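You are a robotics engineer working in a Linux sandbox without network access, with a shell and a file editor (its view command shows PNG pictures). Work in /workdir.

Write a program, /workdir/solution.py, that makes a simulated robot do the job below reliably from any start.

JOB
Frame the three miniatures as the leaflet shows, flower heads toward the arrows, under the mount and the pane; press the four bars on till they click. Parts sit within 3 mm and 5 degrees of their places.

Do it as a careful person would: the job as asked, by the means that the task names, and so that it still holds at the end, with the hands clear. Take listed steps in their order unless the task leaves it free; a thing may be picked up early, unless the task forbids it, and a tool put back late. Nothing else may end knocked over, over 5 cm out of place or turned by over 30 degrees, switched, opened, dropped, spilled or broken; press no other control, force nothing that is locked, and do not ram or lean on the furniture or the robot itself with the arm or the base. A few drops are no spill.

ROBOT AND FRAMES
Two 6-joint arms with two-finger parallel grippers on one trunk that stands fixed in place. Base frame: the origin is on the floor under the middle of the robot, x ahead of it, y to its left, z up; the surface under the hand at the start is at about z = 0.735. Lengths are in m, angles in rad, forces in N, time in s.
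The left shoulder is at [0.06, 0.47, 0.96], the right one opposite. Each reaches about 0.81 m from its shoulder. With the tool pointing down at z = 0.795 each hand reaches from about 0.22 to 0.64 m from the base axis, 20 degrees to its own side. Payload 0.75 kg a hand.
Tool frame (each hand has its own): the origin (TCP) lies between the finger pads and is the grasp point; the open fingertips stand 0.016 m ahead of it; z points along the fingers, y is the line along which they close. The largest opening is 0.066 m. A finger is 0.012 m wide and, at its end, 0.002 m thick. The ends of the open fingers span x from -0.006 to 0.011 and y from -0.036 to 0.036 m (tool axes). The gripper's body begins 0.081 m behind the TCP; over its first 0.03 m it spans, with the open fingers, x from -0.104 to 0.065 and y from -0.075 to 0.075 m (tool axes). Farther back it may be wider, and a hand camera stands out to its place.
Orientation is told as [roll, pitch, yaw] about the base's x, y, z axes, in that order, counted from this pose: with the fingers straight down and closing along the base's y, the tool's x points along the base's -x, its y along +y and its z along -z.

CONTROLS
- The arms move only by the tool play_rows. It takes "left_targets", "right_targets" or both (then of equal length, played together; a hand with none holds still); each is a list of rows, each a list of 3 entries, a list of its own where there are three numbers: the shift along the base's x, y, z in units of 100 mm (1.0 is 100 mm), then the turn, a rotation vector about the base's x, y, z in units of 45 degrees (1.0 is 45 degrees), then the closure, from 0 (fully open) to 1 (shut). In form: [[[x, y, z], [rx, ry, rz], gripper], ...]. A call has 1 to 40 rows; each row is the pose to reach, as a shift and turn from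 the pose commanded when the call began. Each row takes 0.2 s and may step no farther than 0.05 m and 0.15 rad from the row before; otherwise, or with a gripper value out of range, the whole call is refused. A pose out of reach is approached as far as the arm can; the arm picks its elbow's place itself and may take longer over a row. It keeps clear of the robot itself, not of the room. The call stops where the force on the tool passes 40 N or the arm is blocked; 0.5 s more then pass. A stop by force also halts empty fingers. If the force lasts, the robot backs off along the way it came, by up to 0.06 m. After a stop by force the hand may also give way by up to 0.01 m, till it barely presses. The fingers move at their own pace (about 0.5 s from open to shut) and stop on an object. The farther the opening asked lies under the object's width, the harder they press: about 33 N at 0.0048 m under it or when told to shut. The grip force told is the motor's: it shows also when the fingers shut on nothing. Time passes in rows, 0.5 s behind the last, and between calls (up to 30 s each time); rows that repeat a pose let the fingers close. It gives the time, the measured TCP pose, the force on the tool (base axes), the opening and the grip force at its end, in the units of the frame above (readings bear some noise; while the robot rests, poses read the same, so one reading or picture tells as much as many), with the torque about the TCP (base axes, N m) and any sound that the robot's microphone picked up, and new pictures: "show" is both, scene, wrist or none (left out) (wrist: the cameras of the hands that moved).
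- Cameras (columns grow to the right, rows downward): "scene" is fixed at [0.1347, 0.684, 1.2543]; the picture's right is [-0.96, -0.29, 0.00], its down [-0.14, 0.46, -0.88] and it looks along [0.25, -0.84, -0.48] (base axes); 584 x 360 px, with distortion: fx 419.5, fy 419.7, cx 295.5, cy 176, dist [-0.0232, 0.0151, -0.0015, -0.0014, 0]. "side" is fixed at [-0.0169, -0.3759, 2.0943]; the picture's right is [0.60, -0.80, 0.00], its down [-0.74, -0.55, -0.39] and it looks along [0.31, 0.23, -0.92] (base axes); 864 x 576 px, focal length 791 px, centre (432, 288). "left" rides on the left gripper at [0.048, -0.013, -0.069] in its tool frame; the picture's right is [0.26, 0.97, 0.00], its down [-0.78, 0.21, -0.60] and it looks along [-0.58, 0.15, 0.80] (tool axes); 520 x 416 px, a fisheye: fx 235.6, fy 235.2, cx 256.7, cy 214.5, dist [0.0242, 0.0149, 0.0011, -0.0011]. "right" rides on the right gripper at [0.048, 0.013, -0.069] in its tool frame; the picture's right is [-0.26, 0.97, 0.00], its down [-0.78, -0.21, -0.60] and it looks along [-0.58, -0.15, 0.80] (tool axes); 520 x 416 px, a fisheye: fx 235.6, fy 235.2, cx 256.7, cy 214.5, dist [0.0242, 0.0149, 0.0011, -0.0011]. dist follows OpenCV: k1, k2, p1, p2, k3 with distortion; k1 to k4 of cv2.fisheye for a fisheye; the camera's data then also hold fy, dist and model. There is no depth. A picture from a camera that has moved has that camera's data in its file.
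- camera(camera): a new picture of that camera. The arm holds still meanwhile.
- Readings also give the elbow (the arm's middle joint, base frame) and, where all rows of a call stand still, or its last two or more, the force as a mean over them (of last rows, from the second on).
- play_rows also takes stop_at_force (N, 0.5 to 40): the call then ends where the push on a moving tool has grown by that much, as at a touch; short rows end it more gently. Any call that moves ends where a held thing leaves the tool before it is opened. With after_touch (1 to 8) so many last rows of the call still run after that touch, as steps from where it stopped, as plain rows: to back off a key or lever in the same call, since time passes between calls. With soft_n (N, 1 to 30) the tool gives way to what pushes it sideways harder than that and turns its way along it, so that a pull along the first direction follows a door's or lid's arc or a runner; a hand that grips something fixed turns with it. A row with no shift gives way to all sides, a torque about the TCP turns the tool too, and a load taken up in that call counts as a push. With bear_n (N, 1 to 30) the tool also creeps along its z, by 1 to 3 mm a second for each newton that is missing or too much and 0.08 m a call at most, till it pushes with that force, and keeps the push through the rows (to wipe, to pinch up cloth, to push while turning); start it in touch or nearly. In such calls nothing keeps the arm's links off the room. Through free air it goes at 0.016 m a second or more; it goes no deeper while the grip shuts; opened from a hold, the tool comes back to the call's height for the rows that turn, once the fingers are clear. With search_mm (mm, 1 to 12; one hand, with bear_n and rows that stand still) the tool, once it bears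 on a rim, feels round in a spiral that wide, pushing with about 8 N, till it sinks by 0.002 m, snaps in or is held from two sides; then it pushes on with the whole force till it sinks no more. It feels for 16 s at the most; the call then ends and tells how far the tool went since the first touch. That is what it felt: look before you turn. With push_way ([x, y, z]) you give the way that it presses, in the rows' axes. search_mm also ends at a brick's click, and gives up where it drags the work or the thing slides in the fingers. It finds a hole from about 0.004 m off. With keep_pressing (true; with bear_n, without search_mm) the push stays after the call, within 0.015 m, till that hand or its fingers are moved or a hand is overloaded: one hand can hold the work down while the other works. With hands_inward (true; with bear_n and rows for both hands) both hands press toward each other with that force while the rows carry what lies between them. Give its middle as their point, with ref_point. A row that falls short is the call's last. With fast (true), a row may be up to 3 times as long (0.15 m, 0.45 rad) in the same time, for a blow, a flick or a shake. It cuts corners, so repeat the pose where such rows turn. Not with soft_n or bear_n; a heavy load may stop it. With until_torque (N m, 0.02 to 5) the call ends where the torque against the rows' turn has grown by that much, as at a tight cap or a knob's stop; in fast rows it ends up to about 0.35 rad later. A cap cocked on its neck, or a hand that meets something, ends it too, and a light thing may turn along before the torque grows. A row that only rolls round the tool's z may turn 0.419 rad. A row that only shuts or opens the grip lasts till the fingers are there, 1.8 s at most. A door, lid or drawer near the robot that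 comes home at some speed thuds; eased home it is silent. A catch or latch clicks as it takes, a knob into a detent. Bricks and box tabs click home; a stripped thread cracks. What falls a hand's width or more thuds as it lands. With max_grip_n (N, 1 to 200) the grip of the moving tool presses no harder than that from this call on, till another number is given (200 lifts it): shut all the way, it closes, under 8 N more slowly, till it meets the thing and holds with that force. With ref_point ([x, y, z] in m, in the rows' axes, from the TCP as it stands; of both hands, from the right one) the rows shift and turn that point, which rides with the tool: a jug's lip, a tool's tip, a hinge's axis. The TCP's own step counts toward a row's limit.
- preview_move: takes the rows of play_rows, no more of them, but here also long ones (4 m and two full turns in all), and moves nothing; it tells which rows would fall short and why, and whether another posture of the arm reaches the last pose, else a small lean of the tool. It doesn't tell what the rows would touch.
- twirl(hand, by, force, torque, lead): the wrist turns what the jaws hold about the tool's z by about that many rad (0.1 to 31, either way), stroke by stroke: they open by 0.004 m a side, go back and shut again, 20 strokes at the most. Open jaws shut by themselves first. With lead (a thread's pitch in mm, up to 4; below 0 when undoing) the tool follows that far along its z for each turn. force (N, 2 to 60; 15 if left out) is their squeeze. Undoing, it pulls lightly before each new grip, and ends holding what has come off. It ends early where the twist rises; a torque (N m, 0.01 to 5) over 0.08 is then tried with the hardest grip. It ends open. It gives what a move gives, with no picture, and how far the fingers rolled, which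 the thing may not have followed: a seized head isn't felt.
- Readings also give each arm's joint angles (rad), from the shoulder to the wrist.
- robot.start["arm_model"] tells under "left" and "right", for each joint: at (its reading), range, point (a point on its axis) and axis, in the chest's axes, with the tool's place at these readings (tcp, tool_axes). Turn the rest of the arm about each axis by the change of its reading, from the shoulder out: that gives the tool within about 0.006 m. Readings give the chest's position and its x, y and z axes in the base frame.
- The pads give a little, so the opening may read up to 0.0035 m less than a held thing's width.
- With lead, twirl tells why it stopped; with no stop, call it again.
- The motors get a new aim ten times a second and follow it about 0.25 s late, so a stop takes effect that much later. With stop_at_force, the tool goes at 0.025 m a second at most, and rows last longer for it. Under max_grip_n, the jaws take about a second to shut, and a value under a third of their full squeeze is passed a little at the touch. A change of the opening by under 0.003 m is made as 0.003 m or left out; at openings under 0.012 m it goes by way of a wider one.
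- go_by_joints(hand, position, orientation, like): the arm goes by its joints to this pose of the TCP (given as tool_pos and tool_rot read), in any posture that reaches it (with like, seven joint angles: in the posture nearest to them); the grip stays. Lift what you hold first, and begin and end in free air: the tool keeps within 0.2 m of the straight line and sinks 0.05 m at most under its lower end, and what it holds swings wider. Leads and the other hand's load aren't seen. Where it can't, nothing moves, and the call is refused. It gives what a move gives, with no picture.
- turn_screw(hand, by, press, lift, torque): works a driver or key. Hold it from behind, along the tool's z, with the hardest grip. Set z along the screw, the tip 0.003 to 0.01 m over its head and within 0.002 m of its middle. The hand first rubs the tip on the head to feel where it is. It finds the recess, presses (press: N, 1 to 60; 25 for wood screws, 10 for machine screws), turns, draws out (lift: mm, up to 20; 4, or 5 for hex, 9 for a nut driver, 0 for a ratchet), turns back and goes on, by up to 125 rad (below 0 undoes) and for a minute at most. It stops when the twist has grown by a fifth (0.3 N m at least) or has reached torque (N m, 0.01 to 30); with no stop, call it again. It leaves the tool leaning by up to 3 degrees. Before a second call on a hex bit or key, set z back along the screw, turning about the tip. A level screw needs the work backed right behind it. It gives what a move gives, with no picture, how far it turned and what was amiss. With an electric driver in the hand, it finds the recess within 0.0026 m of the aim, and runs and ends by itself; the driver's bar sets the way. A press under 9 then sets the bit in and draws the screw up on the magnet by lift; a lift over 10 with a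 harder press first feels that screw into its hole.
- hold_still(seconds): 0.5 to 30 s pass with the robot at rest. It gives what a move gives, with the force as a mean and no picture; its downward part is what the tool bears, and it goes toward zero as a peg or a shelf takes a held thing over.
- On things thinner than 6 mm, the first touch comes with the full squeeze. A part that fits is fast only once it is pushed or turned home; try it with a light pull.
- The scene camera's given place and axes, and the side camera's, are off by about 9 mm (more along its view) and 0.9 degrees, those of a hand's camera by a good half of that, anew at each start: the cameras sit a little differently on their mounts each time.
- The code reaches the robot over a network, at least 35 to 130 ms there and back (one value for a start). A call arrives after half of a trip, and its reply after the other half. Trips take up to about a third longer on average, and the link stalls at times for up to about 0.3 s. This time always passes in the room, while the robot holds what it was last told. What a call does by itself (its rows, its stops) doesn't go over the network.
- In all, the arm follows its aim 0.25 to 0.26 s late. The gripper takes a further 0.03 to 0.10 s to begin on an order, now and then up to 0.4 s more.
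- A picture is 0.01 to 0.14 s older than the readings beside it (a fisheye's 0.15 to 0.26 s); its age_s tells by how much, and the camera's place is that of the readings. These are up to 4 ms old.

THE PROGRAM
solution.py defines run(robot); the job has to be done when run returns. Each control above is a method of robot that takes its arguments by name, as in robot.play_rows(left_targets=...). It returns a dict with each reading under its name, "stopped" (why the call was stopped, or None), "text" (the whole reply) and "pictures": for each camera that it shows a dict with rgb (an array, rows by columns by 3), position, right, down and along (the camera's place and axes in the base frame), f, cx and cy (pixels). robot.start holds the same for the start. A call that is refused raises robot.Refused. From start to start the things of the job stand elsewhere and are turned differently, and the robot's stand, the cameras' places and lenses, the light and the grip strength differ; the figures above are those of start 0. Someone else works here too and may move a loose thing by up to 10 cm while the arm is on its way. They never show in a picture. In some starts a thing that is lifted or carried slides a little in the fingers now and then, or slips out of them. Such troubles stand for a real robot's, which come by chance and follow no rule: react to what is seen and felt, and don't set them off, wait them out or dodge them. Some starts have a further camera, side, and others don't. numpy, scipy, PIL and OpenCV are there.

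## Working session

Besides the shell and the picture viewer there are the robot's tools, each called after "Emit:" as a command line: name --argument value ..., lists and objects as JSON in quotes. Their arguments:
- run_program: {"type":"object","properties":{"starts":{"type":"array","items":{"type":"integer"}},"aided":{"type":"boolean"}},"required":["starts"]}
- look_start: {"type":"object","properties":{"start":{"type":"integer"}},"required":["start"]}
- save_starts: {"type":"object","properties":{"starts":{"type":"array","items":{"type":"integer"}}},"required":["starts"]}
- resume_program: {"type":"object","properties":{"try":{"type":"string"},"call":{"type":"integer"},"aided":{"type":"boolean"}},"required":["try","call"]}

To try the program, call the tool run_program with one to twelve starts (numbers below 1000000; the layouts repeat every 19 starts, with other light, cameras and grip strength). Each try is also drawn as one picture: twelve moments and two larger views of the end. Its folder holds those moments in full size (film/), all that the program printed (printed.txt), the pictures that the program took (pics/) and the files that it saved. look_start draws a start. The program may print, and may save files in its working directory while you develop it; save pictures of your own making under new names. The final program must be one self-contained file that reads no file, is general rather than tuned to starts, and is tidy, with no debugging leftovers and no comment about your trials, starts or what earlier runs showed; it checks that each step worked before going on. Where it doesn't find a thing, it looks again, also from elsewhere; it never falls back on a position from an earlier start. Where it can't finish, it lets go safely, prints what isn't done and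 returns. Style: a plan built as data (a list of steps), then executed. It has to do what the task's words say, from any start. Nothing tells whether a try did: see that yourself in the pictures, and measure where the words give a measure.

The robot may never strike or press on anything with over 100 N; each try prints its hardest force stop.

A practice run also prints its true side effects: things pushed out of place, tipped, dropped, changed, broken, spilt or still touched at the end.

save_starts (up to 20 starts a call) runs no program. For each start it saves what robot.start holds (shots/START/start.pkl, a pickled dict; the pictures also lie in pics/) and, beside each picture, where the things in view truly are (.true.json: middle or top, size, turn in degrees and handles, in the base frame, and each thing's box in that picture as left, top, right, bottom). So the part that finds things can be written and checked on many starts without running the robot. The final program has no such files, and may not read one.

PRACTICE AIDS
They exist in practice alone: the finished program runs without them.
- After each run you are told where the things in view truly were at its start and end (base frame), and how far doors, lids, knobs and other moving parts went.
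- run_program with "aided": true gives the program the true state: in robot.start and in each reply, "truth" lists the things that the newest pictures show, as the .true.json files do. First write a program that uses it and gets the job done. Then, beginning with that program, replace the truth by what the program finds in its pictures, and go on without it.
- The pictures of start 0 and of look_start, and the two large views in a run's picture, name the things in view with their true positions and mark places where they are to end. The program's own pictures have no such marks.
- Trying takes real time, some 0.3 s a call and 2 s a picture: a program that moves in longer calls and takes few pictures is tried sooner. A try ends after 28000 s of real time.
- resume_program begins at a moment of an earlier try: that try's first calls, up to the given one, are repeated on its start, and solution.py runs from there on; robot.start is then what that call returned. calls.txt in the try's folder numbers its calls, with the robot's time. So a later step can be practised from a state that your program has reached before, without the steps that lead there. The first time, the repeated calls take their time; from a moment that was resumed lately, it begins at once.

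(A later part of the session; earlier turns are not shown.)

```bash
cd /workdir; cat src/a_geom.py src/b_shapes.py
```

```text
import copy
import itertools
from contextlib import suppress
from dataclasses import dataclass
from functools import partial
from typing import Callable

import cv2
import numpy as np
from scipy.linalg import block_diag
from scipy.ndimage import gaussian_filter1d
from scipy.spatial import ConvexHull
from scipy.spatial.transform import Rotation

MM = 1e-3
DEG = np.pi / 180
X_AXIS, Y_AXIS, Z_AXIS = np.eye(3)
inv = np.linalg.inv
norm = np.linalg.norm


# ---------------------------------------------------------------- rigid motions

def turn(vector):
    return cv2.Rodrigues(np.asarray(vector, float))[0]


def turn_of(matrix):
    return Rotation.from_matrix(matrix[:3, :3]).as_rotvec()


def pose(place=(0, 0, 0), axes=None):
    matrix = np.eye(4)
    matrix[:3, 3] = place
    if axes is not None:
        matrix[:3, :3] = axes
    return matrix


def flat(x, y, z, yaw=0.0):
    return pose((x, y, z), turn(Z_AXIS * yaw))


def yaw_of(matrix):
    return np.arctan2(matrix[1, 0], matrix[0, 0])


def wrapped(angle):
    return (angle + np.pi) % (2 * np.pi) - np.pi


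def motion(six):
    """The pose made of a shift and a rotation vector."""
    return pose(six[:3], turn(six[3:]))


def six_of(matrix):
    return np.r_[matrix[:3, 3], turn_of(matrix)]


def carry(matrix, points):
    return np.asarray(points) @ matrix[:3, :3].T + matrix[:3, 3]


def carry_all(matrices, points):
    """The points as they lie at each of some poses."""
    return points @ matrices[..., :3, :3].swapaxes(-1, -2) + matrices[..., None, :3, 3]


def lattice(*ranges):
    return np.stack(np.meshgrid(*ranges, indexing="ij"), -1)


def unit(vectors):
    vectors = np.asarray(vectors, float)
    return vectors / np.maximum(norm(vectors, axis=-1, keepdims=True), 1e-12)


def squared_up(axes):
    left, _, right = np.linalg.svd(axes)
    return left @ right


def adjoint(matrix):
    axes = matrix[:3, :3]
    return np.block([[axes, np.cross(matrix[:3, 3], axes.T).T], [np.zeros((3, 3)), axes]])


def spread(shift_mm, turn_deg, about=None):
    """Covariance of a small motion, given along the axes of the pose `about`."""
    sigma = np.r_[np.ones(3) * shift_mm * MM, np.ones(3) * turn_deg * DEG]
    change = np.eye(6) if about is None else adjoint(about)
    return change @ np.diag(sigma ** 2) @ change.T


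def raised(matrix, height):
    return pose(Z_AXIS * height) @ matrix


def gap(start, end):
    """The shift and the rotation vector, both in base axes, from one pose to another."""
    return np.r_[end[:3, 3] - start[:3, 3], turn_of(end[:3, :3] @ start[:3, :3].T)]


def moved(start, step):
    return pose(start[:3, 3] + step[:3], turn(step[3:]) @ start[:3, :3])

# ---------------------------------------------------------------- shapes of the things

BRIGHT = unit([1, 1, 1])
DARK = -BRIGHT
WOODEN = unit([1, 0.2, -1])
GREENER = unit([-1, 0.6, 0.15])
TINTED = unit([-1, 0.7, 0.3])
GOLDEN = unit([1, 0.8, -0.6])
UNSEEN = np.zeros(3)
PANE_TINT = np.array([-0.18, -0.1, -0.08], np.float32)
FLOWER_HUES = {"pink": unit([0.4, -0.45, 0.05]), "purple": unit([-0.1, -0.2, 0.3]), "yellow": unit([0.6, 0.3, -0.9])}


class Shape:
    """Edge samples and solid boxes of a rigid thing. Built in mm, kept in m.

    Each sample lies on the rim of a face. It has the colour step onto that face for the case that
    the rim is an outline, and for the case that the wall below the rim is in sight. `firm` is the
    size of a clear step, in the logarithm of the colours.
    """

    def __init__(self, firm=0.3, glassy=False, plain=False):
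        self.samples, self.boxes = [], []
        self.firm, self.glassy, self.plain = firm, glassy, plain

    def edge(self, start, end, outward, outline, crease=None, drop=0.0, step=3.0, face=Z_AXIS):
        start, end = np.array(start, float), np.array(end, float)
        length = norm(end - start)
        trim = min(1.5, length / 4)
        count = max(1, round((length - 2 * trim) / step))
        crease = outline if crease is None else crease
        along = (end - start) / length
        for at in trim + (np.arange(count) + 0.5) * (length - 2 * trim) / count:
            self.samples.append(np.r_[(start + at * along) * MM, along, outward, face, outline, crease,
                                      drop * MM, length / count * MM])

    def rim(self, u0, u1, v0, v1, z, outline, crease=None, drop=0.0, step=3.0, hole=False, sides="uUvV"):
        """The chosen sides of a level rectangle, or of a rectangular hole."""
        lines = {"u": ((u0, v0), (u0, v1), -X_AXIS), "U": ((u1, v0), (u1, v1), X_AXIS),
                 "v": ((u0, v0), (u1, v0), -Y_AXIS), "V": ((u0, v1), (u1, v1), Y_AXIS)}
        for side in sides:
            start, end, outward = lines[side]
            self.edge((*start, z), (*end, z), -outward if hole else outward, outline, crease, drop, step)

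    def box(self, u0, u1, v0, v1, z0, z1):
        self.boxes.append(np.array([[u0, v0, z0], [u1, v1, z1]]) * MM)

    def done(self):
        table = np.array(self.samples).reshape(-1, 20)
        self.points, self.along, self.outward, self.face, self.outline, self.crease = (
            table[:, k:k + 3] for k in range(0, 18, 3))
        self.drop, self.spacing = table[:, 18], table[:, 19]
        self.boxes = np.array(self.boxes).reshape(-1, 2, 3)
        self.size = np.abs(self.points).max(0, initial=0)
        self.corners = self.size * np.array(list(itertools.product((-1, 1), (-1, 1), (0,))))
        extents = np.vstack([self.points, *self.boxes])
        self.hull = np.array(list(itertools.product(*zip(extents.min(0), extents.max(0)))))
        return self

    def likeness(self, rise, contrast):
        """How well colour steps agree with those of edges: about 1 where they do."""
        if self.glassy:
            off = rise - PANE_TINT
            return 1.4 * np.exp(-(off * off) @ np.full(3, 1 / 0.13 ** 2, np.float32)) * contrast.any(-1)
        contrast = (contrast / self.firm).astype(np.float32)
        return np.tanh(rise @ contrast if contrast.ndim == 1 else (rise * contrast).sum(1))

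    def distance(self, points):
        """How far each point lies outside the boxes."""
        beyond = np.maximum(self.boxes[:, 0] - points[:, None], points[:, None] - self.boxes[:, 1])
        return (norm(np.maximum(beyond, 0), axis=2) + np.minimum(beyond.max(2), 0)).min(1, initial=1.0)

    def hides(self, eye, points, grow):
        """Which points lie behind the boxes (grown by a margin), seen from the eye."""
        way = points - eye
        way = np.where(np.abs(way) < 1e-9, 1e-9, way)[:, None]
        low, high = (self.boxes[:, 0] - grow - eye) / way, (self.boxes[:, 1] + grow - eye) / way
        enter, leave = np.minimum(low, high).max(2), np.maximum(low, high).min(2)
        return ((enter < leave) & (enter < 1) & (leave > 0)).any(1)


def frame_shape(length=112.35, width=47.15, wall=25.0, floor=13.8, spacer=19.4, rebate_u=96.0, rebate_v=31.0,
                pitch=60.0, notch=13.2, pocket=21.9, label=19.9, label_z=14.0, arrow=12.35, base=1.7, tip=16.05):
    """The frame: u runs to the right, v toward the arrows' tips, z up from the table."""
    shape = Shape(firm=0.8)
    shape.box(-length, length, -width, width, 0, floor)
    middles = (-pitch, 0, pitch)
    cuts = [-length] + [middle + side * notch for middle in middles for side in (-1, 1)] + [length]
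    for side, outer, inner in ((-1, "v", "V"), (1, "V", "v")):
        v0, v1 = sorted((side * rebate_v, side * width))
        for u0, u1 in zip(cuts[::2], cuts[1::2]):
            shape.box(u0, u1, v0, v1, floor, wall)
            shape.rim(u0, u1, v0, v1, wall, DARK, BRIGHT, wall, sides=outer)
            shape.rim(max(u0, -rebate_u), min(u1, rebate_u), v0, v1, wall, DARK, BRIGHT, wall - spacer, sides=inner)
            shape.rim(u0, u1, v0, v1, wall, UNSEEN, BRIGHT, wall - floor,
                      sides="u" * (u0 > -length) + "U" * (u1 < length))
        v0, v1 = sorted((side * pocket, side * rebate_v))
        for middle in middles:
            shape.rim(middle - notch, middle + notch, -width, width, floor, DARK, BRIGHT, floor, sides=outer)
            for way, free in ((-1, "U"), (1, "u")):
                u0, u1 = sorted((middle + way * notch, middle + way * pocket))
                shape.box(u0, u1, v0, v1, floor, spacer)
                shape.rim(u0, u1, v0, v1, spacer, BRIGHT, BRIGHT, spacer - floor, sides=free)
                shape.rim(u0, u1, v0, v1, spacer, UNSEEN, BRIGHT, spacer - floor, sides=inner)
    for side, outer, inner in ((-1, "u", "U"), (1, "U", "u")):
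        u0, u1 = sorted((side * rebate_u, side * length))
        shape.box(u0, u1, -rebate_v, rebate_v, floor, wall)
        shape.rim(u0, u1, -width, width, wall, DARK, BRIGHT, wall, sides=outer)
        shape.rim(u0, u1, -rebate_v, rebate_v, wall, DARK, BRIGHT, wall - spacer, sides=inner)
    cuts = [-rebate_u] + [middle + side * pocket for middle in middles for side in (-1, 1)] + [rebate_u]
    for u0, u1 in zip(cuts[::2], cuts[1::2]):
        shape.box(u0, u1, -rebate_v, rebate_v, floor, spacer)
        shape.rim(u0, u1, -pocket, pocket, spacer, UNSEEN, BRIGHT, spacer - floor,
                  sides="u" * (u0 > -rebate_u) + "U" * (u1 < rebate_u))
    for middle in middles:
        shape.rim(middle - label, middle + label, -label, label, label_z, BRIGHT)
        corners = np.array([(middle - arrow, base, label_z), (middle + arrow, base, label_z), (middle, tip, label_z)])
        for start, end in zip(corners, np.roll(corners, -1, 0)):
            shape.edge(start, end, unit(np.cross(end - start, Z_AXIS)), DARK, step=2)
    for u, v in itertools.product((-1, 1), repeat=2):
        for pin_u, pin_v in ((85 * u, 37 * v), (102 * u, 15 * v)):
            shape.box(pin_u - 3, pin_u + 3, pin_v - 3, pin_v + 3, wall, wall + 6)
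    return shape.done()


def table_shape():
    shape = Shape(plain=True)
    shape.box(0, 1000, -1000, 1000, -20, 0)
    return shape.done()


def trunk_shape():
    """The robot's own platform and the columns of its arms, in the base frame."""
    shape = Shape(plain=True)
    shape.box(0, 176, -800, 800, 0, 817)
    for side in (-470, 470):
        shape.box(0, 167, side - 112, side + 112, 0, 1100)
    return shape.done()


def board_shape(u=140.0, v=125.0, top=6.0, stands=False):
    """A board, bare or with the stands for the miniatures (toward -v) and the rails for the sheets."""
    shape = Shape(firm=0.25, plain=True)
    shape.box(-u, u, -v, v, 0, top)
    shape.rim(-u, u, -v, v, top, WOODEN, WOODEN, top, step=6)
    if stands:
        for middle in (-80, 0, 80):
            shape.box(middle - 12, middle + 12, -98, -72, top, 11)
        for rail_u, rail_v in itertools.product((-60, 60), (0, 90)):
            shape.box(rail_u - 3, rail_u + 3, rail_v - 25, rail_v + 25, top, 14)
    return shape.done()


MINIATURE_STANDS = [flat(u * MM, -85 * MM, 11 * MM, yaw) for u in (-80, 0, 80) for yaw in np.arange(8) * 45 * DEG]
SHEET_STANDS = [flat(u * MM, v * MM, z * MM, yaw) for v, z, shift in ((-85, 11, 40), (0, 14, 25), (90, 14, 25))
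                for u in (-shift, 0, shift) for yaw in (0, np.pi)]
DRAWN_WINDOWS = np.array([(u, 66.5, 0) for u in (125.5, 151.5, 177.5)]) * MM


def leaflet_shape(u=210.0, v=305.0):
    """The leaflet's sheet with its drawing from above: u runs to the right and v up from the middle of its foot."""
    shape = Shape()
    shape.box(-u, u, 0, v, -60, 0)
    shape.rim(-u, u, 2, v / 2, 0, BRIGHT, step=6, sides="uUv")
    shape.rim(105.6, 197, 46.8, 86.2, 0, DARK)
    return shape.done()


def miniature_shape(half=21.0, top=6.0):
    shape = Shape()
    shape.box(-half, half, -half, half, 0, top)
    shape.rim(-half, half, -half, half, top, BRIGHT, BRIGHT, step=1.5)
    return shape.done()


def mount_shape(u=95.0, v=30.0, top=2.0, window=19.0, pitch=60.0):
    shape = Shape()
    shape.rim(-u, u, -v, v, top, GREENER, BRIGHT, top)
    for middle in (-pitch, 0, pitch):
        shape.rim(middle - window, middle + window, -window, window, top, GREENER, BRIGHT, top, hole=True, step=2)
    cuts = [-u] + [middle + side * window for middle in (-pitch, 0, pitch) for side in (-1, 1)]
    for u0, u1 in zip(cuts[::2], cuts[1::2] + [u]):
        shape.box(u0, u1, -window, window, 0, top)
    shape.box(-u, u, -v, -window, 0, top)
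    shape.box(-u, u, window, v, 0, top)
    return shape.done()


def pane_shape(u=95.0, v=30.0, top=2.0):
    shape = Shape(glassy=True)
    shape.box(-u, u, -v, v, 0, top)
    shape.rim(-u, u, -v, v, top, TINTED, UNSEEN, step=2)
    shape.rim(-u, u, -v, v, 0, UNSEEN, TINTED, step=2)
    return shape.done()


def bar_shape(u, v=10.2, body=12.6, top=13.2, gold=6.4):
    shape = Shape(firm=0.55)
    shape.box(-u, u, -v, v, 0, body)
    for sides, step in (("vV", 3 if u > 50 else 2), ("uU", 1.5)):
        shape.rim(-u, u, -gold, gold, top, GOLDEN, sides=sides, step=step)
        shape.rim(-u, u, -v, v, 0, UNSEEN, DARK, sides=sides, step=step)
    shape.rim(-u, u, -v, v, body, DARK, BRIGHT, body, sides="vV", step=3 if u > 50 else 2)
    return shape.done()


FINGERTIPS = np.array([3.8, 0.0, 16.0]) * MM
FINGER_SOLIDS = [np.array(corners) * MM for corners in (
    [(8.9, 0.2, 16), (-1.3, 0, 16), (18.4, 25.7, -36), (18.4, 5.2, -36), (-37.6, 10, -84), (-37.6, 28, -84)],
    [(x, y, z) for x, z in ((26.7, -45.2), (21.3, -39.9), (14, -39.9), (26.7, -52.7), (-37.6, -84)) for y in (8.2, 28)],
    [(x, y, z) for x, z in ((18, -49), (26, -81), (-37, -81)) for y in (12, 28)])]
PALM_SOLID = np.array(list(itertools.product((-60, 40), (-75, 75), (-78.3, -120)))) * MM


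def fingers_shape(opening):
    """The outlines of both fingers as the hand's camera sees them, in the tool's frame."""
    shape = Shape()
    facing = unit([0.5, 0, -0.8])
    for side in (-1, 1):
        near, far, back, belly = (np.array([x, side * (opening / MM / 2 + y), z]) for x, y, z in (
            (8.9, 0.2, 16), (-1.3, 0, 16), (14.9, 16.3, -16.8), (-19.8, 5.1, -35)))
        shape.edge(near, back, unit([0.3, side, 0.4]), DARK, step=1.7, face=facing)
        shape.edge(far, belly, unit([-0.3, -side, 0]), DARK, step=1.7, face=facing)
        shape.edge(near, far, -side * Y_AXIS, DARK, step=1.5, face=facing)
    return shape.done()


def gripper_points(opening):
    """Points on the fingers, then points on the camera, the gripper's body and the wrist (tool's frame)."""
    fingers = [(x, side * (opening / MM / 2 + y), 16 - up)
               for up in (0, 3, 6, 9, 12, 16, 22, 30, 40, 52) for side in (-1, 1)
               for x in np.linspace(-1.3 - 0.36 * up, 8.9 + 0.18 * up, 3) for y in (0.1 * up, 2 + 0.46 * up)]
    body = [*itertools.product((30, 68), (-33, 0, 33), (-55, -81)),
            *itertools.product((-104, -50, 0, 65), (-75, -25, 25, 75), (-81,)),
            *itertools.product((-104, 65), (-75, 75), (-130,)), *itertools.product((-50, 50), (-50, 50), (-230,))]
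    return np.array(fingers) * MM, np.array(body) * MM
```

```bash
cd /workdir; cat src/c_track.py src/d_arm.py
```

```text
# ---------------------------------------------------------------- fitting shapes to a hand camera's picture

@dataclass
class Fit:
    """A shape's pose in the camera, what the picture tells about it, and how much of it was found."""
    pose: np.ndarray
    information: np.ndarray
    found: int
    share: float
    error: float

    @property
    def merit(self):
        return self.found * self.share * (1.5 - self.error)

    def offset(self, other):
        """About how many pixels the edges of the shape at another pose lie from the fitted ones."""
        step = six_of(inv(other) @ self.pose)
        return np.sqrt(step @ self.information @ step / max(self.found, 1))


def camera_pose(picture):
    return pose(picture["position"], squared_up(np.array([picture["right"], picture["down"], picture["along"]]).T))


class Lens:
    """A hand's fisheye camera: its projection and its place in the tool's frame."""

    def __init__(self, picture, tool):
        self.focal = np.array([picture["f"], picture.get("fy", picture["f"])])
        self.centre = np.array([picture["cx"], picture["cy"]])
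        self.bend = np.r_[np.asarray(picture["dist"])[3::-1], 1.0]
        self.nominal = self.mount = inv(tool) @ camera_pose(picture)
        height, width = picture["rgb"].shape[:2]
        grid = np.stack(np.meshgrid(np.arange(width), np.arange(height)), -1)
        radius = norm(grid - self.centre, axis=2)
        lit = cv2.blur(picture["rgb"].max(2), (5, 5)) > 20
        self.circle = radius < np.percentile(radius[lit], 99.9) - 5
        self.circle[:2] = self.circle[-2:] = self.circle[:, :2] = self.circle[:, -2:] = False
        self.all_rays = self.rays(grid).astype(np.float32)
        self.masks = {}

    def project(self, points):
        off_axis = np.hypot(points[..., 0], points[..., 1])
        angle = np.arctan2(off_axis, points[..., 2])
        scale = angle * np.polyval(self.bend, angle ** 2) / np.maximum(off_axis, 1e-12)
        return points[..., :2] * scale[..., None] * self.focal + self.centre

    def rays(self, pixels):
        bent = (np.asarray(pixels, float) - self.centre) / self.focal
        angle = length = norm(bent, axis=-1, keepdims=True)
        for _ in range(6):
            angle = length / np.polyval(self.bend, angle ** 2)
        return np.concatenate([unit(bent) * np.sin(angle), np.cos(angle)], -1)

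    def calibrate(self, rgb, opening):
        """Finds where the camera truly sits from the fingers' outlines. Tells whether they were found."""
        tool = inv(self.nominal)
        fit = View(self, rgb).fit(fingers_shape(opening), tool, spread([4, 4, 9], 0.4, self.nominal), least=6)
        if fit.share > 0.7:
            self.mount, self.masks = inv(fit.pose), {}
        return fit.share > 0.7

    def covered(self, corners, margin):
        """The pixels behind the convex hull of some points, given in the camera's frame."""
        planes = ConvexHull(np.vstack([np.zeros(3), unit(corners)])).equations
        planes = planes[np.abs(planes[:, 3]) < 1e-9, :3].astype(np.float32)
        inside = np.full(self.circle.shape, len(planes) > 0)
        for plane in planes:
            inside &= self.all_rays @ plane < margin / self.focal[0]
        return inside

    def beside_fingers(self, opening):
        key = round(opening / (0.4 * MM))
        if key not in self.masks:
            solids = [(solid + Y_AXIS * key * 0.2 * MM) * [1, side, 1] for solid in FINGER_SOLIDS for side in (-1, 1)]
            hidden = [self.covered(carry(inv(self.mount), solid), 3) for solid in solids + [PALM_SOLID]]
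            self.masks[key] = self.circle & ~np.any(hidden, 0)
        return self.masks[key]


class View:
    """One picture of a hand camera. With an opening given, the fingers are masked."""

    def __init__(self, lens, rgb, opening=None):
        self.lens, self.project = lens, lens.project
        self.rgb = rgb.astype(np.float32)
        self.clear = lens.circle if opening is None else lens.beside_fingers(opening)
        self.logs = np.log(cv2.GaussianBlur(self.rgb, (0, 0), 0.8) + 10)
        self.slopes = None

    def shows(self, pixels):
        height, width = self.clear.shape
        at = np.rint(pixels).astype(int)
        return self.clear[at[..., 1].clip(0, height - 1), at[..., 0].clip(0, width - 1)]

    def colours(self, pixels):
        pixels = pixels.astype(np.float32)
        return cv2.remap(self.rgb, pixels, None, cv2.INTER_CUBIC, borderMode=cv2.BORDER_REPLICATE)

    def logs_at(self, pixels):
        return cv2.remap(self.logs, pixels.astype(np.float32), None, cv2.INTER_LINEAR, borderMode=cv2.BORDER_REPLICATE)

    def rates(self, at, points):
        """Pixels of the points of a thing at the pose `at`, and their rates with its small motions."""
        seen = carry(at, points)
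        pixels = self.project(seen)
        by_shift = np.stack([self.project(seen + 1e-5 * axis) - pixels for axis in at[:3, :3].T], -1) / 1e-5
        return pixels, np.concatenate([by_shift, np.cross(points[:, None], by_shift)], -1)

    def edges(self, shape, at, hiders):
        """The samples in sight: indices, pixels, normals onto their faces, colour steps and weights."""
        eye = inv(at)[:3, 3]
        to_eye = eye - shape.points
        walled = (to_eye * shape.outward).sum(1) > 0
        contrast = np.where(walled[:, None], shape.crease, shape.outline)
        pixels, rates = self.rates(at, shape.points)
        tangent, outward, down = ((rates[..., :3] @ way[..., None])[..., 0]
                                  for way in (shape.along, shape.outward, -shape.face))
        normal = unit(tangent[:, ::-1] * [1, -1])
        normal *= -np.sign((normal * outward).sum(1, keepdims=True))
        wall = np.abs((down * normal).sum(1)) * shape.drop
        keep = contrast.any(1) & self.shows(pixels) & ((unit(to_eye) * shape.face).sum(1) > 0.1)
        keep &= ~(walled & (wall > 0.4) & (wall < 2.0))
        index = np.flatnonzero(keep)
        index = index[~shape.hides(eye, shape.points[index] + 0.1 * MM * unit(to_eye[index]), -0.02 * MM)]
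        for other, other_at in hiders:
            into = inv(other_at) @ at
            spots, margin = shape.points[index], 0.8 * MM
            if shape.glassy:
                spots, margin = spots + 5 * (spots - eye), 3 * MM
            index = index[~other.hides(carry(into, eye), carry(into, spots), margin)]
        weight = np.minimum(1, norm(tangent[index], axis=1) * shape.spacing[index] / 4)
        return index, pixels[index], normal[index], contrast[index], weight

    def steps(self, pixels, normal, contrast, reach, least):
        """Offsets and strengths of the three best colour steps across each sample."""
        across = np.arange(-reach - 2, reach + 2.01, 0.5)
        line = pixels[:, None] + normal[:, None] * across[:, None]
        beside = 1.2 * (normal[:, ::-1] * [1, -1])[:, None]
        colour = sum(self.colours(line + side * beside) for side in (-1, 0, 1)) / 3
        colour = colour ** 2 / (2 * colour.mean(1, keepdims=True) + 10)
        rise = 2 * gaussian_filter1d((colour * contrast[:, None]).sum(2), 1.2, axis=1, order=1, mode="nearest")
        before, here, after = rise[:, 3:-5], rise[:, 4:-4], rise[:, 5:-3]
        peak = (here > before) & (here >= after) & (here > least) & self.shows(line[:, 4:-4])
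        offset = across[4:-4] + 0.25 * (before - after) / np.minimum(before - 2 * here + after, -1e-6)
        best = np.argsort(-(here * peak), 1)[:, :3]
        return np.take_along_axis(offset, best, 1), np.take_along_axis(here * peak, best, 1)

    def refine(self, shape, at, expected, doubt, hiders=(), reaches=(5, 3, 2), least=3.0):
        """Moves the shape onto the edges near it, weighed against where it was expected."""
        prior = inv(doubt)
        for reach in reaches:
            index, pixels, normal, contrast, weight = self.edges(shape, at, hiders)
            if len(index) < 8:
                return Fit(at, np.zeros((6, 6)), 0, 0.0, 9.0)
            offsets, strength = self.steps(pixels, normal, contrast, reach, least)
            trust = np.minimum(strength / (4 * least), 1) * np.sqrt(strength / (strength[:, :1] + 1e-6))
            for scale in reach * np.array([0.6, 0.4, 0.3, 0.25]):
                now, rates = self.rates(at, shape.points[index])
                rows = (normal[:, None] @ rates)[:, 0]
                misses = offsets - ((now - pixels) * normal).sum(1, keepdims=True)
                votes = trust / (1 + (misses / scale) ** 2) ** 2
                miss = np.take_along_axis(misses, votes.argmax(1)[:, None], 1)[:, 0]
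                pull = rows.T * (weight * votes.max(1)) / (0.6 + scale / 2) ** 2
                information = pull @ rows
                step = np.linalg.solve(information + prior, pull @ miss - prior @ six_of(inv(expected) @ at))
                at = at @ motion(step)
        good = (np.abs(miss) < 1) & (votes.max(1) > 0.02)
        error = float(np.sqrt(np.mean(miss[good] ** 2))) if good.any() else 9.0
        return Fit(at, information, int(weight[good].sum()), float(weight[good].sum() / weight.sum()), error)

    def guesses(self, shape, at, doubt, hiders, least, count=5):
        """The poses within the doubt that match the picture's coarse edges best."""
        index, pixels, normal, contrast, _ = self.edges(shape, at, hiders)
        if len(index) < 8:
            return []
        some = np.unique(np.linspace(0, len(index) - 1, 160).astype(int))
        pixels, normal, contrast = pixels[some], normal[some], contrast[some]
        rates = self.rates(at, shape.points[index[some]])[1]
        root = np.linalg.cholesky(doubt)
        _, sizes, ways = np.linalg.svd((rates @ root).reshape(-1, 6), full_matrices=False)
        sizes /= np.sqrt(len(some))
        if sizes[0] < 1.5:
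            return []
        if self.slopes is None:
            soft = cv2.GaussianBlur(self.rgb, (0, 0), 1.5)
            self.slopes = np.concatenate(np.gradient(soft, axis=(1, 0)), 2) * self.clear[..., None]
        trials = int(np.clip(3 * np.prod(np.maximum(1, 1.5 * sizes)), 200, 12000))
        draws = 1.25 * np.random.default_rng(0).standard_normal((trials, 6)) * (sizes > 1.2)
        moves = draws @ ways @ root.T
        spots = np.rint(pixels + np.einsum("nij,mj->mni", rates, moves)).astype(int)
        height, width = self.clear.shape
        wanted = (normal[:, :, None] * contrast[:, None]).reshape(-1, 6).astype(np.float32)
        slopes = self.slopes[spots[..., 1].clip(0, height - 1), spots[..., 0].clip(0, width - 1)]
        score = np.tanh(np.einsum("mnk,nk->mn", slopes, wanted) / (2.5 * least)).mean(1) - 0.004 * (draws ** 2).sum(1)
        chosen = []
        for k in np.argsort(-score)[:60]:
            if all(norm((draws[k] - draws[j]) * sizes) > 4 for j in chosen):
                chosen.append(k)
        return [at @ motion(moves[k]) for k in chosen[:count]]

    def fit(self, shape, expected, doubt, hiders=(), least=3.0, start=None):
        """The best fit of a shape that is expected at a pose in the camera, with a covariance."""
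        if start is None:
            starts = [expected] + self.guesses(shape, expected, doubt, hiders, least)
            fits = [self.refine(shape, at, expected, doubt, hiders, least=least) for at in starts]
            start = max(fits, key=lambda fit: fit.merit).pose
        return self.refine(shape, start, expected, doubt, hiders, (2, 2), least)

    def likenesses(self, shape, at, hiders):
        """The samples in sight, and how well the picture agrees with each."""
        index, pixels, normal, contrast, _ = self.edges(shape, at, hiders)
        if not len(index):
            return index, np.zeros(0)
        inner, outer = self.logs_at(np.stack([pixels + 2.5 * normal, pixels - 2.5 * normal]))
        return index, shape.likeness(inner - outer, contrast)

    def sides(self, shape, at, hiders):
        """How well the picture agrees with the edges that face -u, +u, -v and +v, and with all of them."""
        index, likeness = self.likenesses(shape, at, hiders)
        groups = [likeness[shape.outward[index] @ way > 0.9] for way in (-X_AXIS, X_AXIS, -Y_AXIS, Y_AXIS)]
        return np.array([np.median(group) if len(group) > 3 else 0.0 for group in groups + [likeness]])

    def ends(self, shape, at, axis):
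        """For both ends of a shape along an axis: 1 if its edges stop there, -1 if they go on, 0 if out of sight."""
        verdicts = []
        for way in (-axis, axis):
            index, likeness = self.likenesses(shape, at @ pose(22 * MM * way), ())
            past = (shape.points[index] @ way + 18 * MM > shape.size @ axis) & (np.abs(shape.along[index] @ way) > 0.5)
            verdicts.append(0 if past.sum() < 3 else 1 if np.median(likeness[past]) < 0.45 else -1)
        return verdicts

    def ink(self, at, half):
        """Points on a white square, and the hues printed there."""
        side = np.linspace(-half, half, 21)
        points = np.stack(np.meshgrid(side, side, [0.0]), -1)[:, :, 0]
        logs = self.logs_at(self.project(carry(at, points))).reshape(-1, 3)
        ink = logs - logs[logs.sum(1) >= np.percentile(logs.sum(1), 70)].mean(0)
        return points.reshape(-1, 3), ink - ink.mean(1, keepdims=True)

    def scan(self, shape, camera, rest, yaws, low, high, count=6):
        """The poses that match best, of a shape that lies in some place and turn on a part of the table."""
        step = np.clip(shape.size[:2].max() / 10, 2.5 * MM, 4 * MM)
        cells = np.ceil((high - low) / step / 8).astype(int)
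        coarse, fine = (np.stack(np.meshgrid(*(start + (np.arange(n * split) + 0.5) * step * 8 / split
                                               for start, n in zip(low, cells)), [0.0]), -1)[:, :, 0]
                        for split in (1, 8))
        logs = np.where(self.clear[..., None], self.logs, np.nan)
        into, to_eye = inv(camera), (camera[:3, 3] - fine).astype(np.float32)

        def chart(point):
            pixels = cv2.resize(self.project(carry(into, coarse + point)).astype(np.float32), tuple(cells * 8))
            return cv2.remap(logs, pixels, None, cv2.INTER_NEAREST, borderMode=cv2.BORDER_REPLICATE)

        some = np.unique(np.linspace(0, len(shape.points) - 1, 40).astype(int))
        scores = np.zeros((len(yaws), *fine.shape[:2]), np.float32)
        for score, yaw in zip(scores, yaws):
            at = flat(0, 0, 0, yaw) @ rest
            for k, point, outward in zip(some, carry(at, shape.points[some]), shape.outward[some] @ at[:3, :3].T):
                rise = chart(point - 0.8 * step * outward) - chart(point + 0.8 * step * outward)
                likeness = shape.likeness(rise, shape.outline[k])
                if (shape.crease[k] != shape.outline[k]).any():
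                    walled = to_eye @ outward.astype(np.float32) > point @ outward
                    likeness = np.where(walled, shape.likeness(rise, shape.crease[k]), likeness)
                score += cv2.patchNaNs(likeness.astype(np.float32), 0)
        best, poses = scores.max(0), []
        for _ in range(count):
            cell = np.unravel_index(best.argmax(), best.shape)
            poses.append(flat(*fine[cell], yaws[scores[:, cell[0], cell[1]].argmax()]) @ rest)
            best[norm(fine - fine[cell], axis=2) < 5 * step] = -np.inf
        return poses
# ---------------------------------------------------------------- the arms

FULL_OPENING = 66 * MM
POINTING_DOWN = np.diag([-1.0, 1.0, -1.0])
JOINTS = [0, 1, 3, 4, 5, 6]


def leaning_down(yaw, lean=0.0):
    """The tool's axes with the fingers down, turned about the vertical and leant about the closing line."""
    return turn(Z_AXIS * yaw) @ turn(Y_AXIS * lean) @ POINTING_DOWN


def heading(tool):
    return np.arctan2(-tool[0, 1], tool[1, 1])


class Chain:
    """An arm's kinematics, as its readings have them."""

    def __init__(self, start, side):
        model, chest = start["arm_model"][side], np.array(start["chest position"])
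        self.home = np.array(model["at"])[JOINTS]
        self.pivots = np.array(model["point"])[JOINTS] + chest
        self.axes = unit(np.array(model["axis"])[JOINTS])
        self.ranges = np.array(model["range"])[JOINTS]
        self.tool = pose(model["tcp"] + chest, squared_up(np.array(model["tool_axes"]).T))
        self.shoulder, self.hand_length = self.pivots[1], norm(self.pivots[4] - self.tool[:3, 3])

    def wrist(self, tool):
        return tool[..., :3, 3] - self.hand_length * tool[..., :3, 2]

    def posture(self, tool):
        """Rough joint angles for a tool that points about down."""
        x, y, _ = self.wrist(tool) - self.shoulder
        bearing, way = np.arctan2(y, x), np.sign(self.axes[0, 2])
        return np.array([way * bearing, 0.75, 1.45, 0, 0.95, way * wrapped(bearing - heading(tool))])

    def room(self, angles):
        """How far the joints stand from their nearest stop."""
        return np.minimum(angles - self.ranges[:, 0], self.ranges[:, 1] - angles).min()

    def forward(self, angles):
        """The tool's pose, and the rates of its place and turn (base axes) with the joints."""
        link, pivots, axes = np.eye(4), [], []
        for pivot, axis, angle in zip(self.pivots, self.axes, angles - self.home):
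            pivots.append(carry(link, pivot))
            axes.append(link[:3, :3] @ axis)
            swing = turn(axis * angle)
            link = link @ pose(pivot - swing @ pivot, swing)
        tool = link @ self.tool
        return tool, np.vstack([np.cross(axes, tool[:3, 3] - pivots).T, np.transpose(axes)])

    def inverse(self, goal, angles):
        for _ in range(25):
            tool, rates = self.forward(angles)
            step = np.linalg.solve(rates.T @ rates + 1e-6 * np.eye(6), rates.T @ gap(tool, goal))
            angles = angles + step / max(1, np.abs(step).max() / 0.4)
            if np.abs(step).max() < 1e-4:
                break
        return angles


class Arm:
    """Moves one arm in terms of its joints' readings, making up for their sag and friction.

    A joint trails its command by an amount that depends on the way it slides. A small Kalman filter
    learns the unknown offset of the commanded pose, each joint's sag and each joint's friction.
    """

    def __init__(self, robot, side):
        self.robot, self.side = robot, side
        self.chain = Chain(robot.start, side)
        self.take(robot.start)
        self.aim, self.closure, self.snaps = self.read, 0.0, 0
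        self.trail = np.r_[0, 0, 8, 0, 0, 0, 0, -19, -6, 0, 0, 0, 2.8, 18, 7, 2.8, 3.5, 3.5] * 1e-3
        self.trail_doubt = np.diag((np.r_[2, 2, 3, 15, 15, 3, 1, 5, 4, 2, 3, 1, 1, 3, 2, 1, 1.5, 1] * 1e-3) ** 2)

    def take(self, reply):
        axes = Rotation.from_euler("xyz", reply[f"{self.side}_tool_rot"]).as_matrix() @ POINTING_DOWN
        self.read = pose(reply[f"{self.side}_tool_pos"], axes)
        self.angles = self.chain.inverse(self.read, np.array(reply[f"{self.side}_joint angles"])[JOINTS])
        self.opening = reply[f"{self.side}_grip_width"]
        self.reply = reply

    def trailing(self, angles, ways):
        """The map from the learnt values to how far the joints trail while they slide these ways."""
        tool, rates = self.chain.forward(angles)
        offset = np.block([[np.eye(3), np.zeros((3, 3))], [np.zeros((3, 3)), tool[:3, :3]]])
        return np.hstack([-np.linalg.solve(rates, offset), np.eye(6), np.diag(ways)])

    def aim_for(self, angles, ways):
        return self.chain.forward(angles + self.trailing(angles, ways) @ self.trail)[0]

    def play(self, aims):
        """Commands the poses one after another, with rows between them. Tells whether all were played."""
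        rows, last = [], self.aim
        for aim in aims:
            step = gap(last, aim)
            count = int(max(norm(step[:3]) / 0.045, norm(step[3:]) / 0.14)) + 1
            rows += [moved(last, step * k / count) for k in range(1, count + 1)]
            last = aim
        for first in range(0, len(rows), 40):
            batch = rows[first:first + 40]
            steps = [gap(self.aim, row) for row in batch]
            targets = [[list(step[:3] * 10), list(step[3:] / (45 * DEG)), self.closure] for step in steps]
            self.take(self.robot.play_rows(**{f"{self.side}_targets": targets}))
            self.aim = batch[-1]
            self.snaps += "snap" in self.reply["text"]
            if self.reply["stopped"] or "out of reach" in self.reply["text"]:
                self.aim = self.aim_for(self.angles, np.zeros(6))
                self.trail_doubt[:6, :6] += spread(8, 1)
                return False
        return True

    def learn(self, before, ways):
        swing = np.abs(self.angles - before)
        self.trail_doubt[6:12, 6:12] += np.diag(0.001 ** 2 + (swing.max() * np.r_[2, 10, 10, 3, 5, 2] * 1e-3) ** 2)
        self.trail_doubt[12:, 12:] += np.diag((0.02 + 0.2 * swing.max()) ** 2 * self.trail[12:] ** 2)
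        rows = self.trailing(self.angles, ways)
        surprise = self.chain.inverse(self.aim, self.angles) - self.angles - rows @ self.trail
        noise = np.where(np.abs(ways) > 0.9, 0.001 + 0.1 * np.minimum(swing, 0.02), 2 * self.trail[12:] + 0.003)
        gain = self.trail_doubt @ rows.T @ inv(rows @ self.trail_doubt @ rows.T + np.diag(noise ** 2))
        self.trail = self.trail + gain @ surprise
        self.trail_doubt = self.trail_doubt - gain @ rows @ self.trail_doubt

    def follow(self, path, free=True):
        """Runs through joint angles, a row each. In free air it learns from where it comes to rest."""
        before, aims = self.angles, []
        for last, angles in zip([before] + path[:-1], path):
            ways = np.clip((angles - last) / 2e-4, -1, 1)
            aims.append(self.aim_for(angles, ways))
        arrived = self.play(aims + aims[-1:])
        if arrived and free:
            self.learn(before, ways)
        return arrived
```

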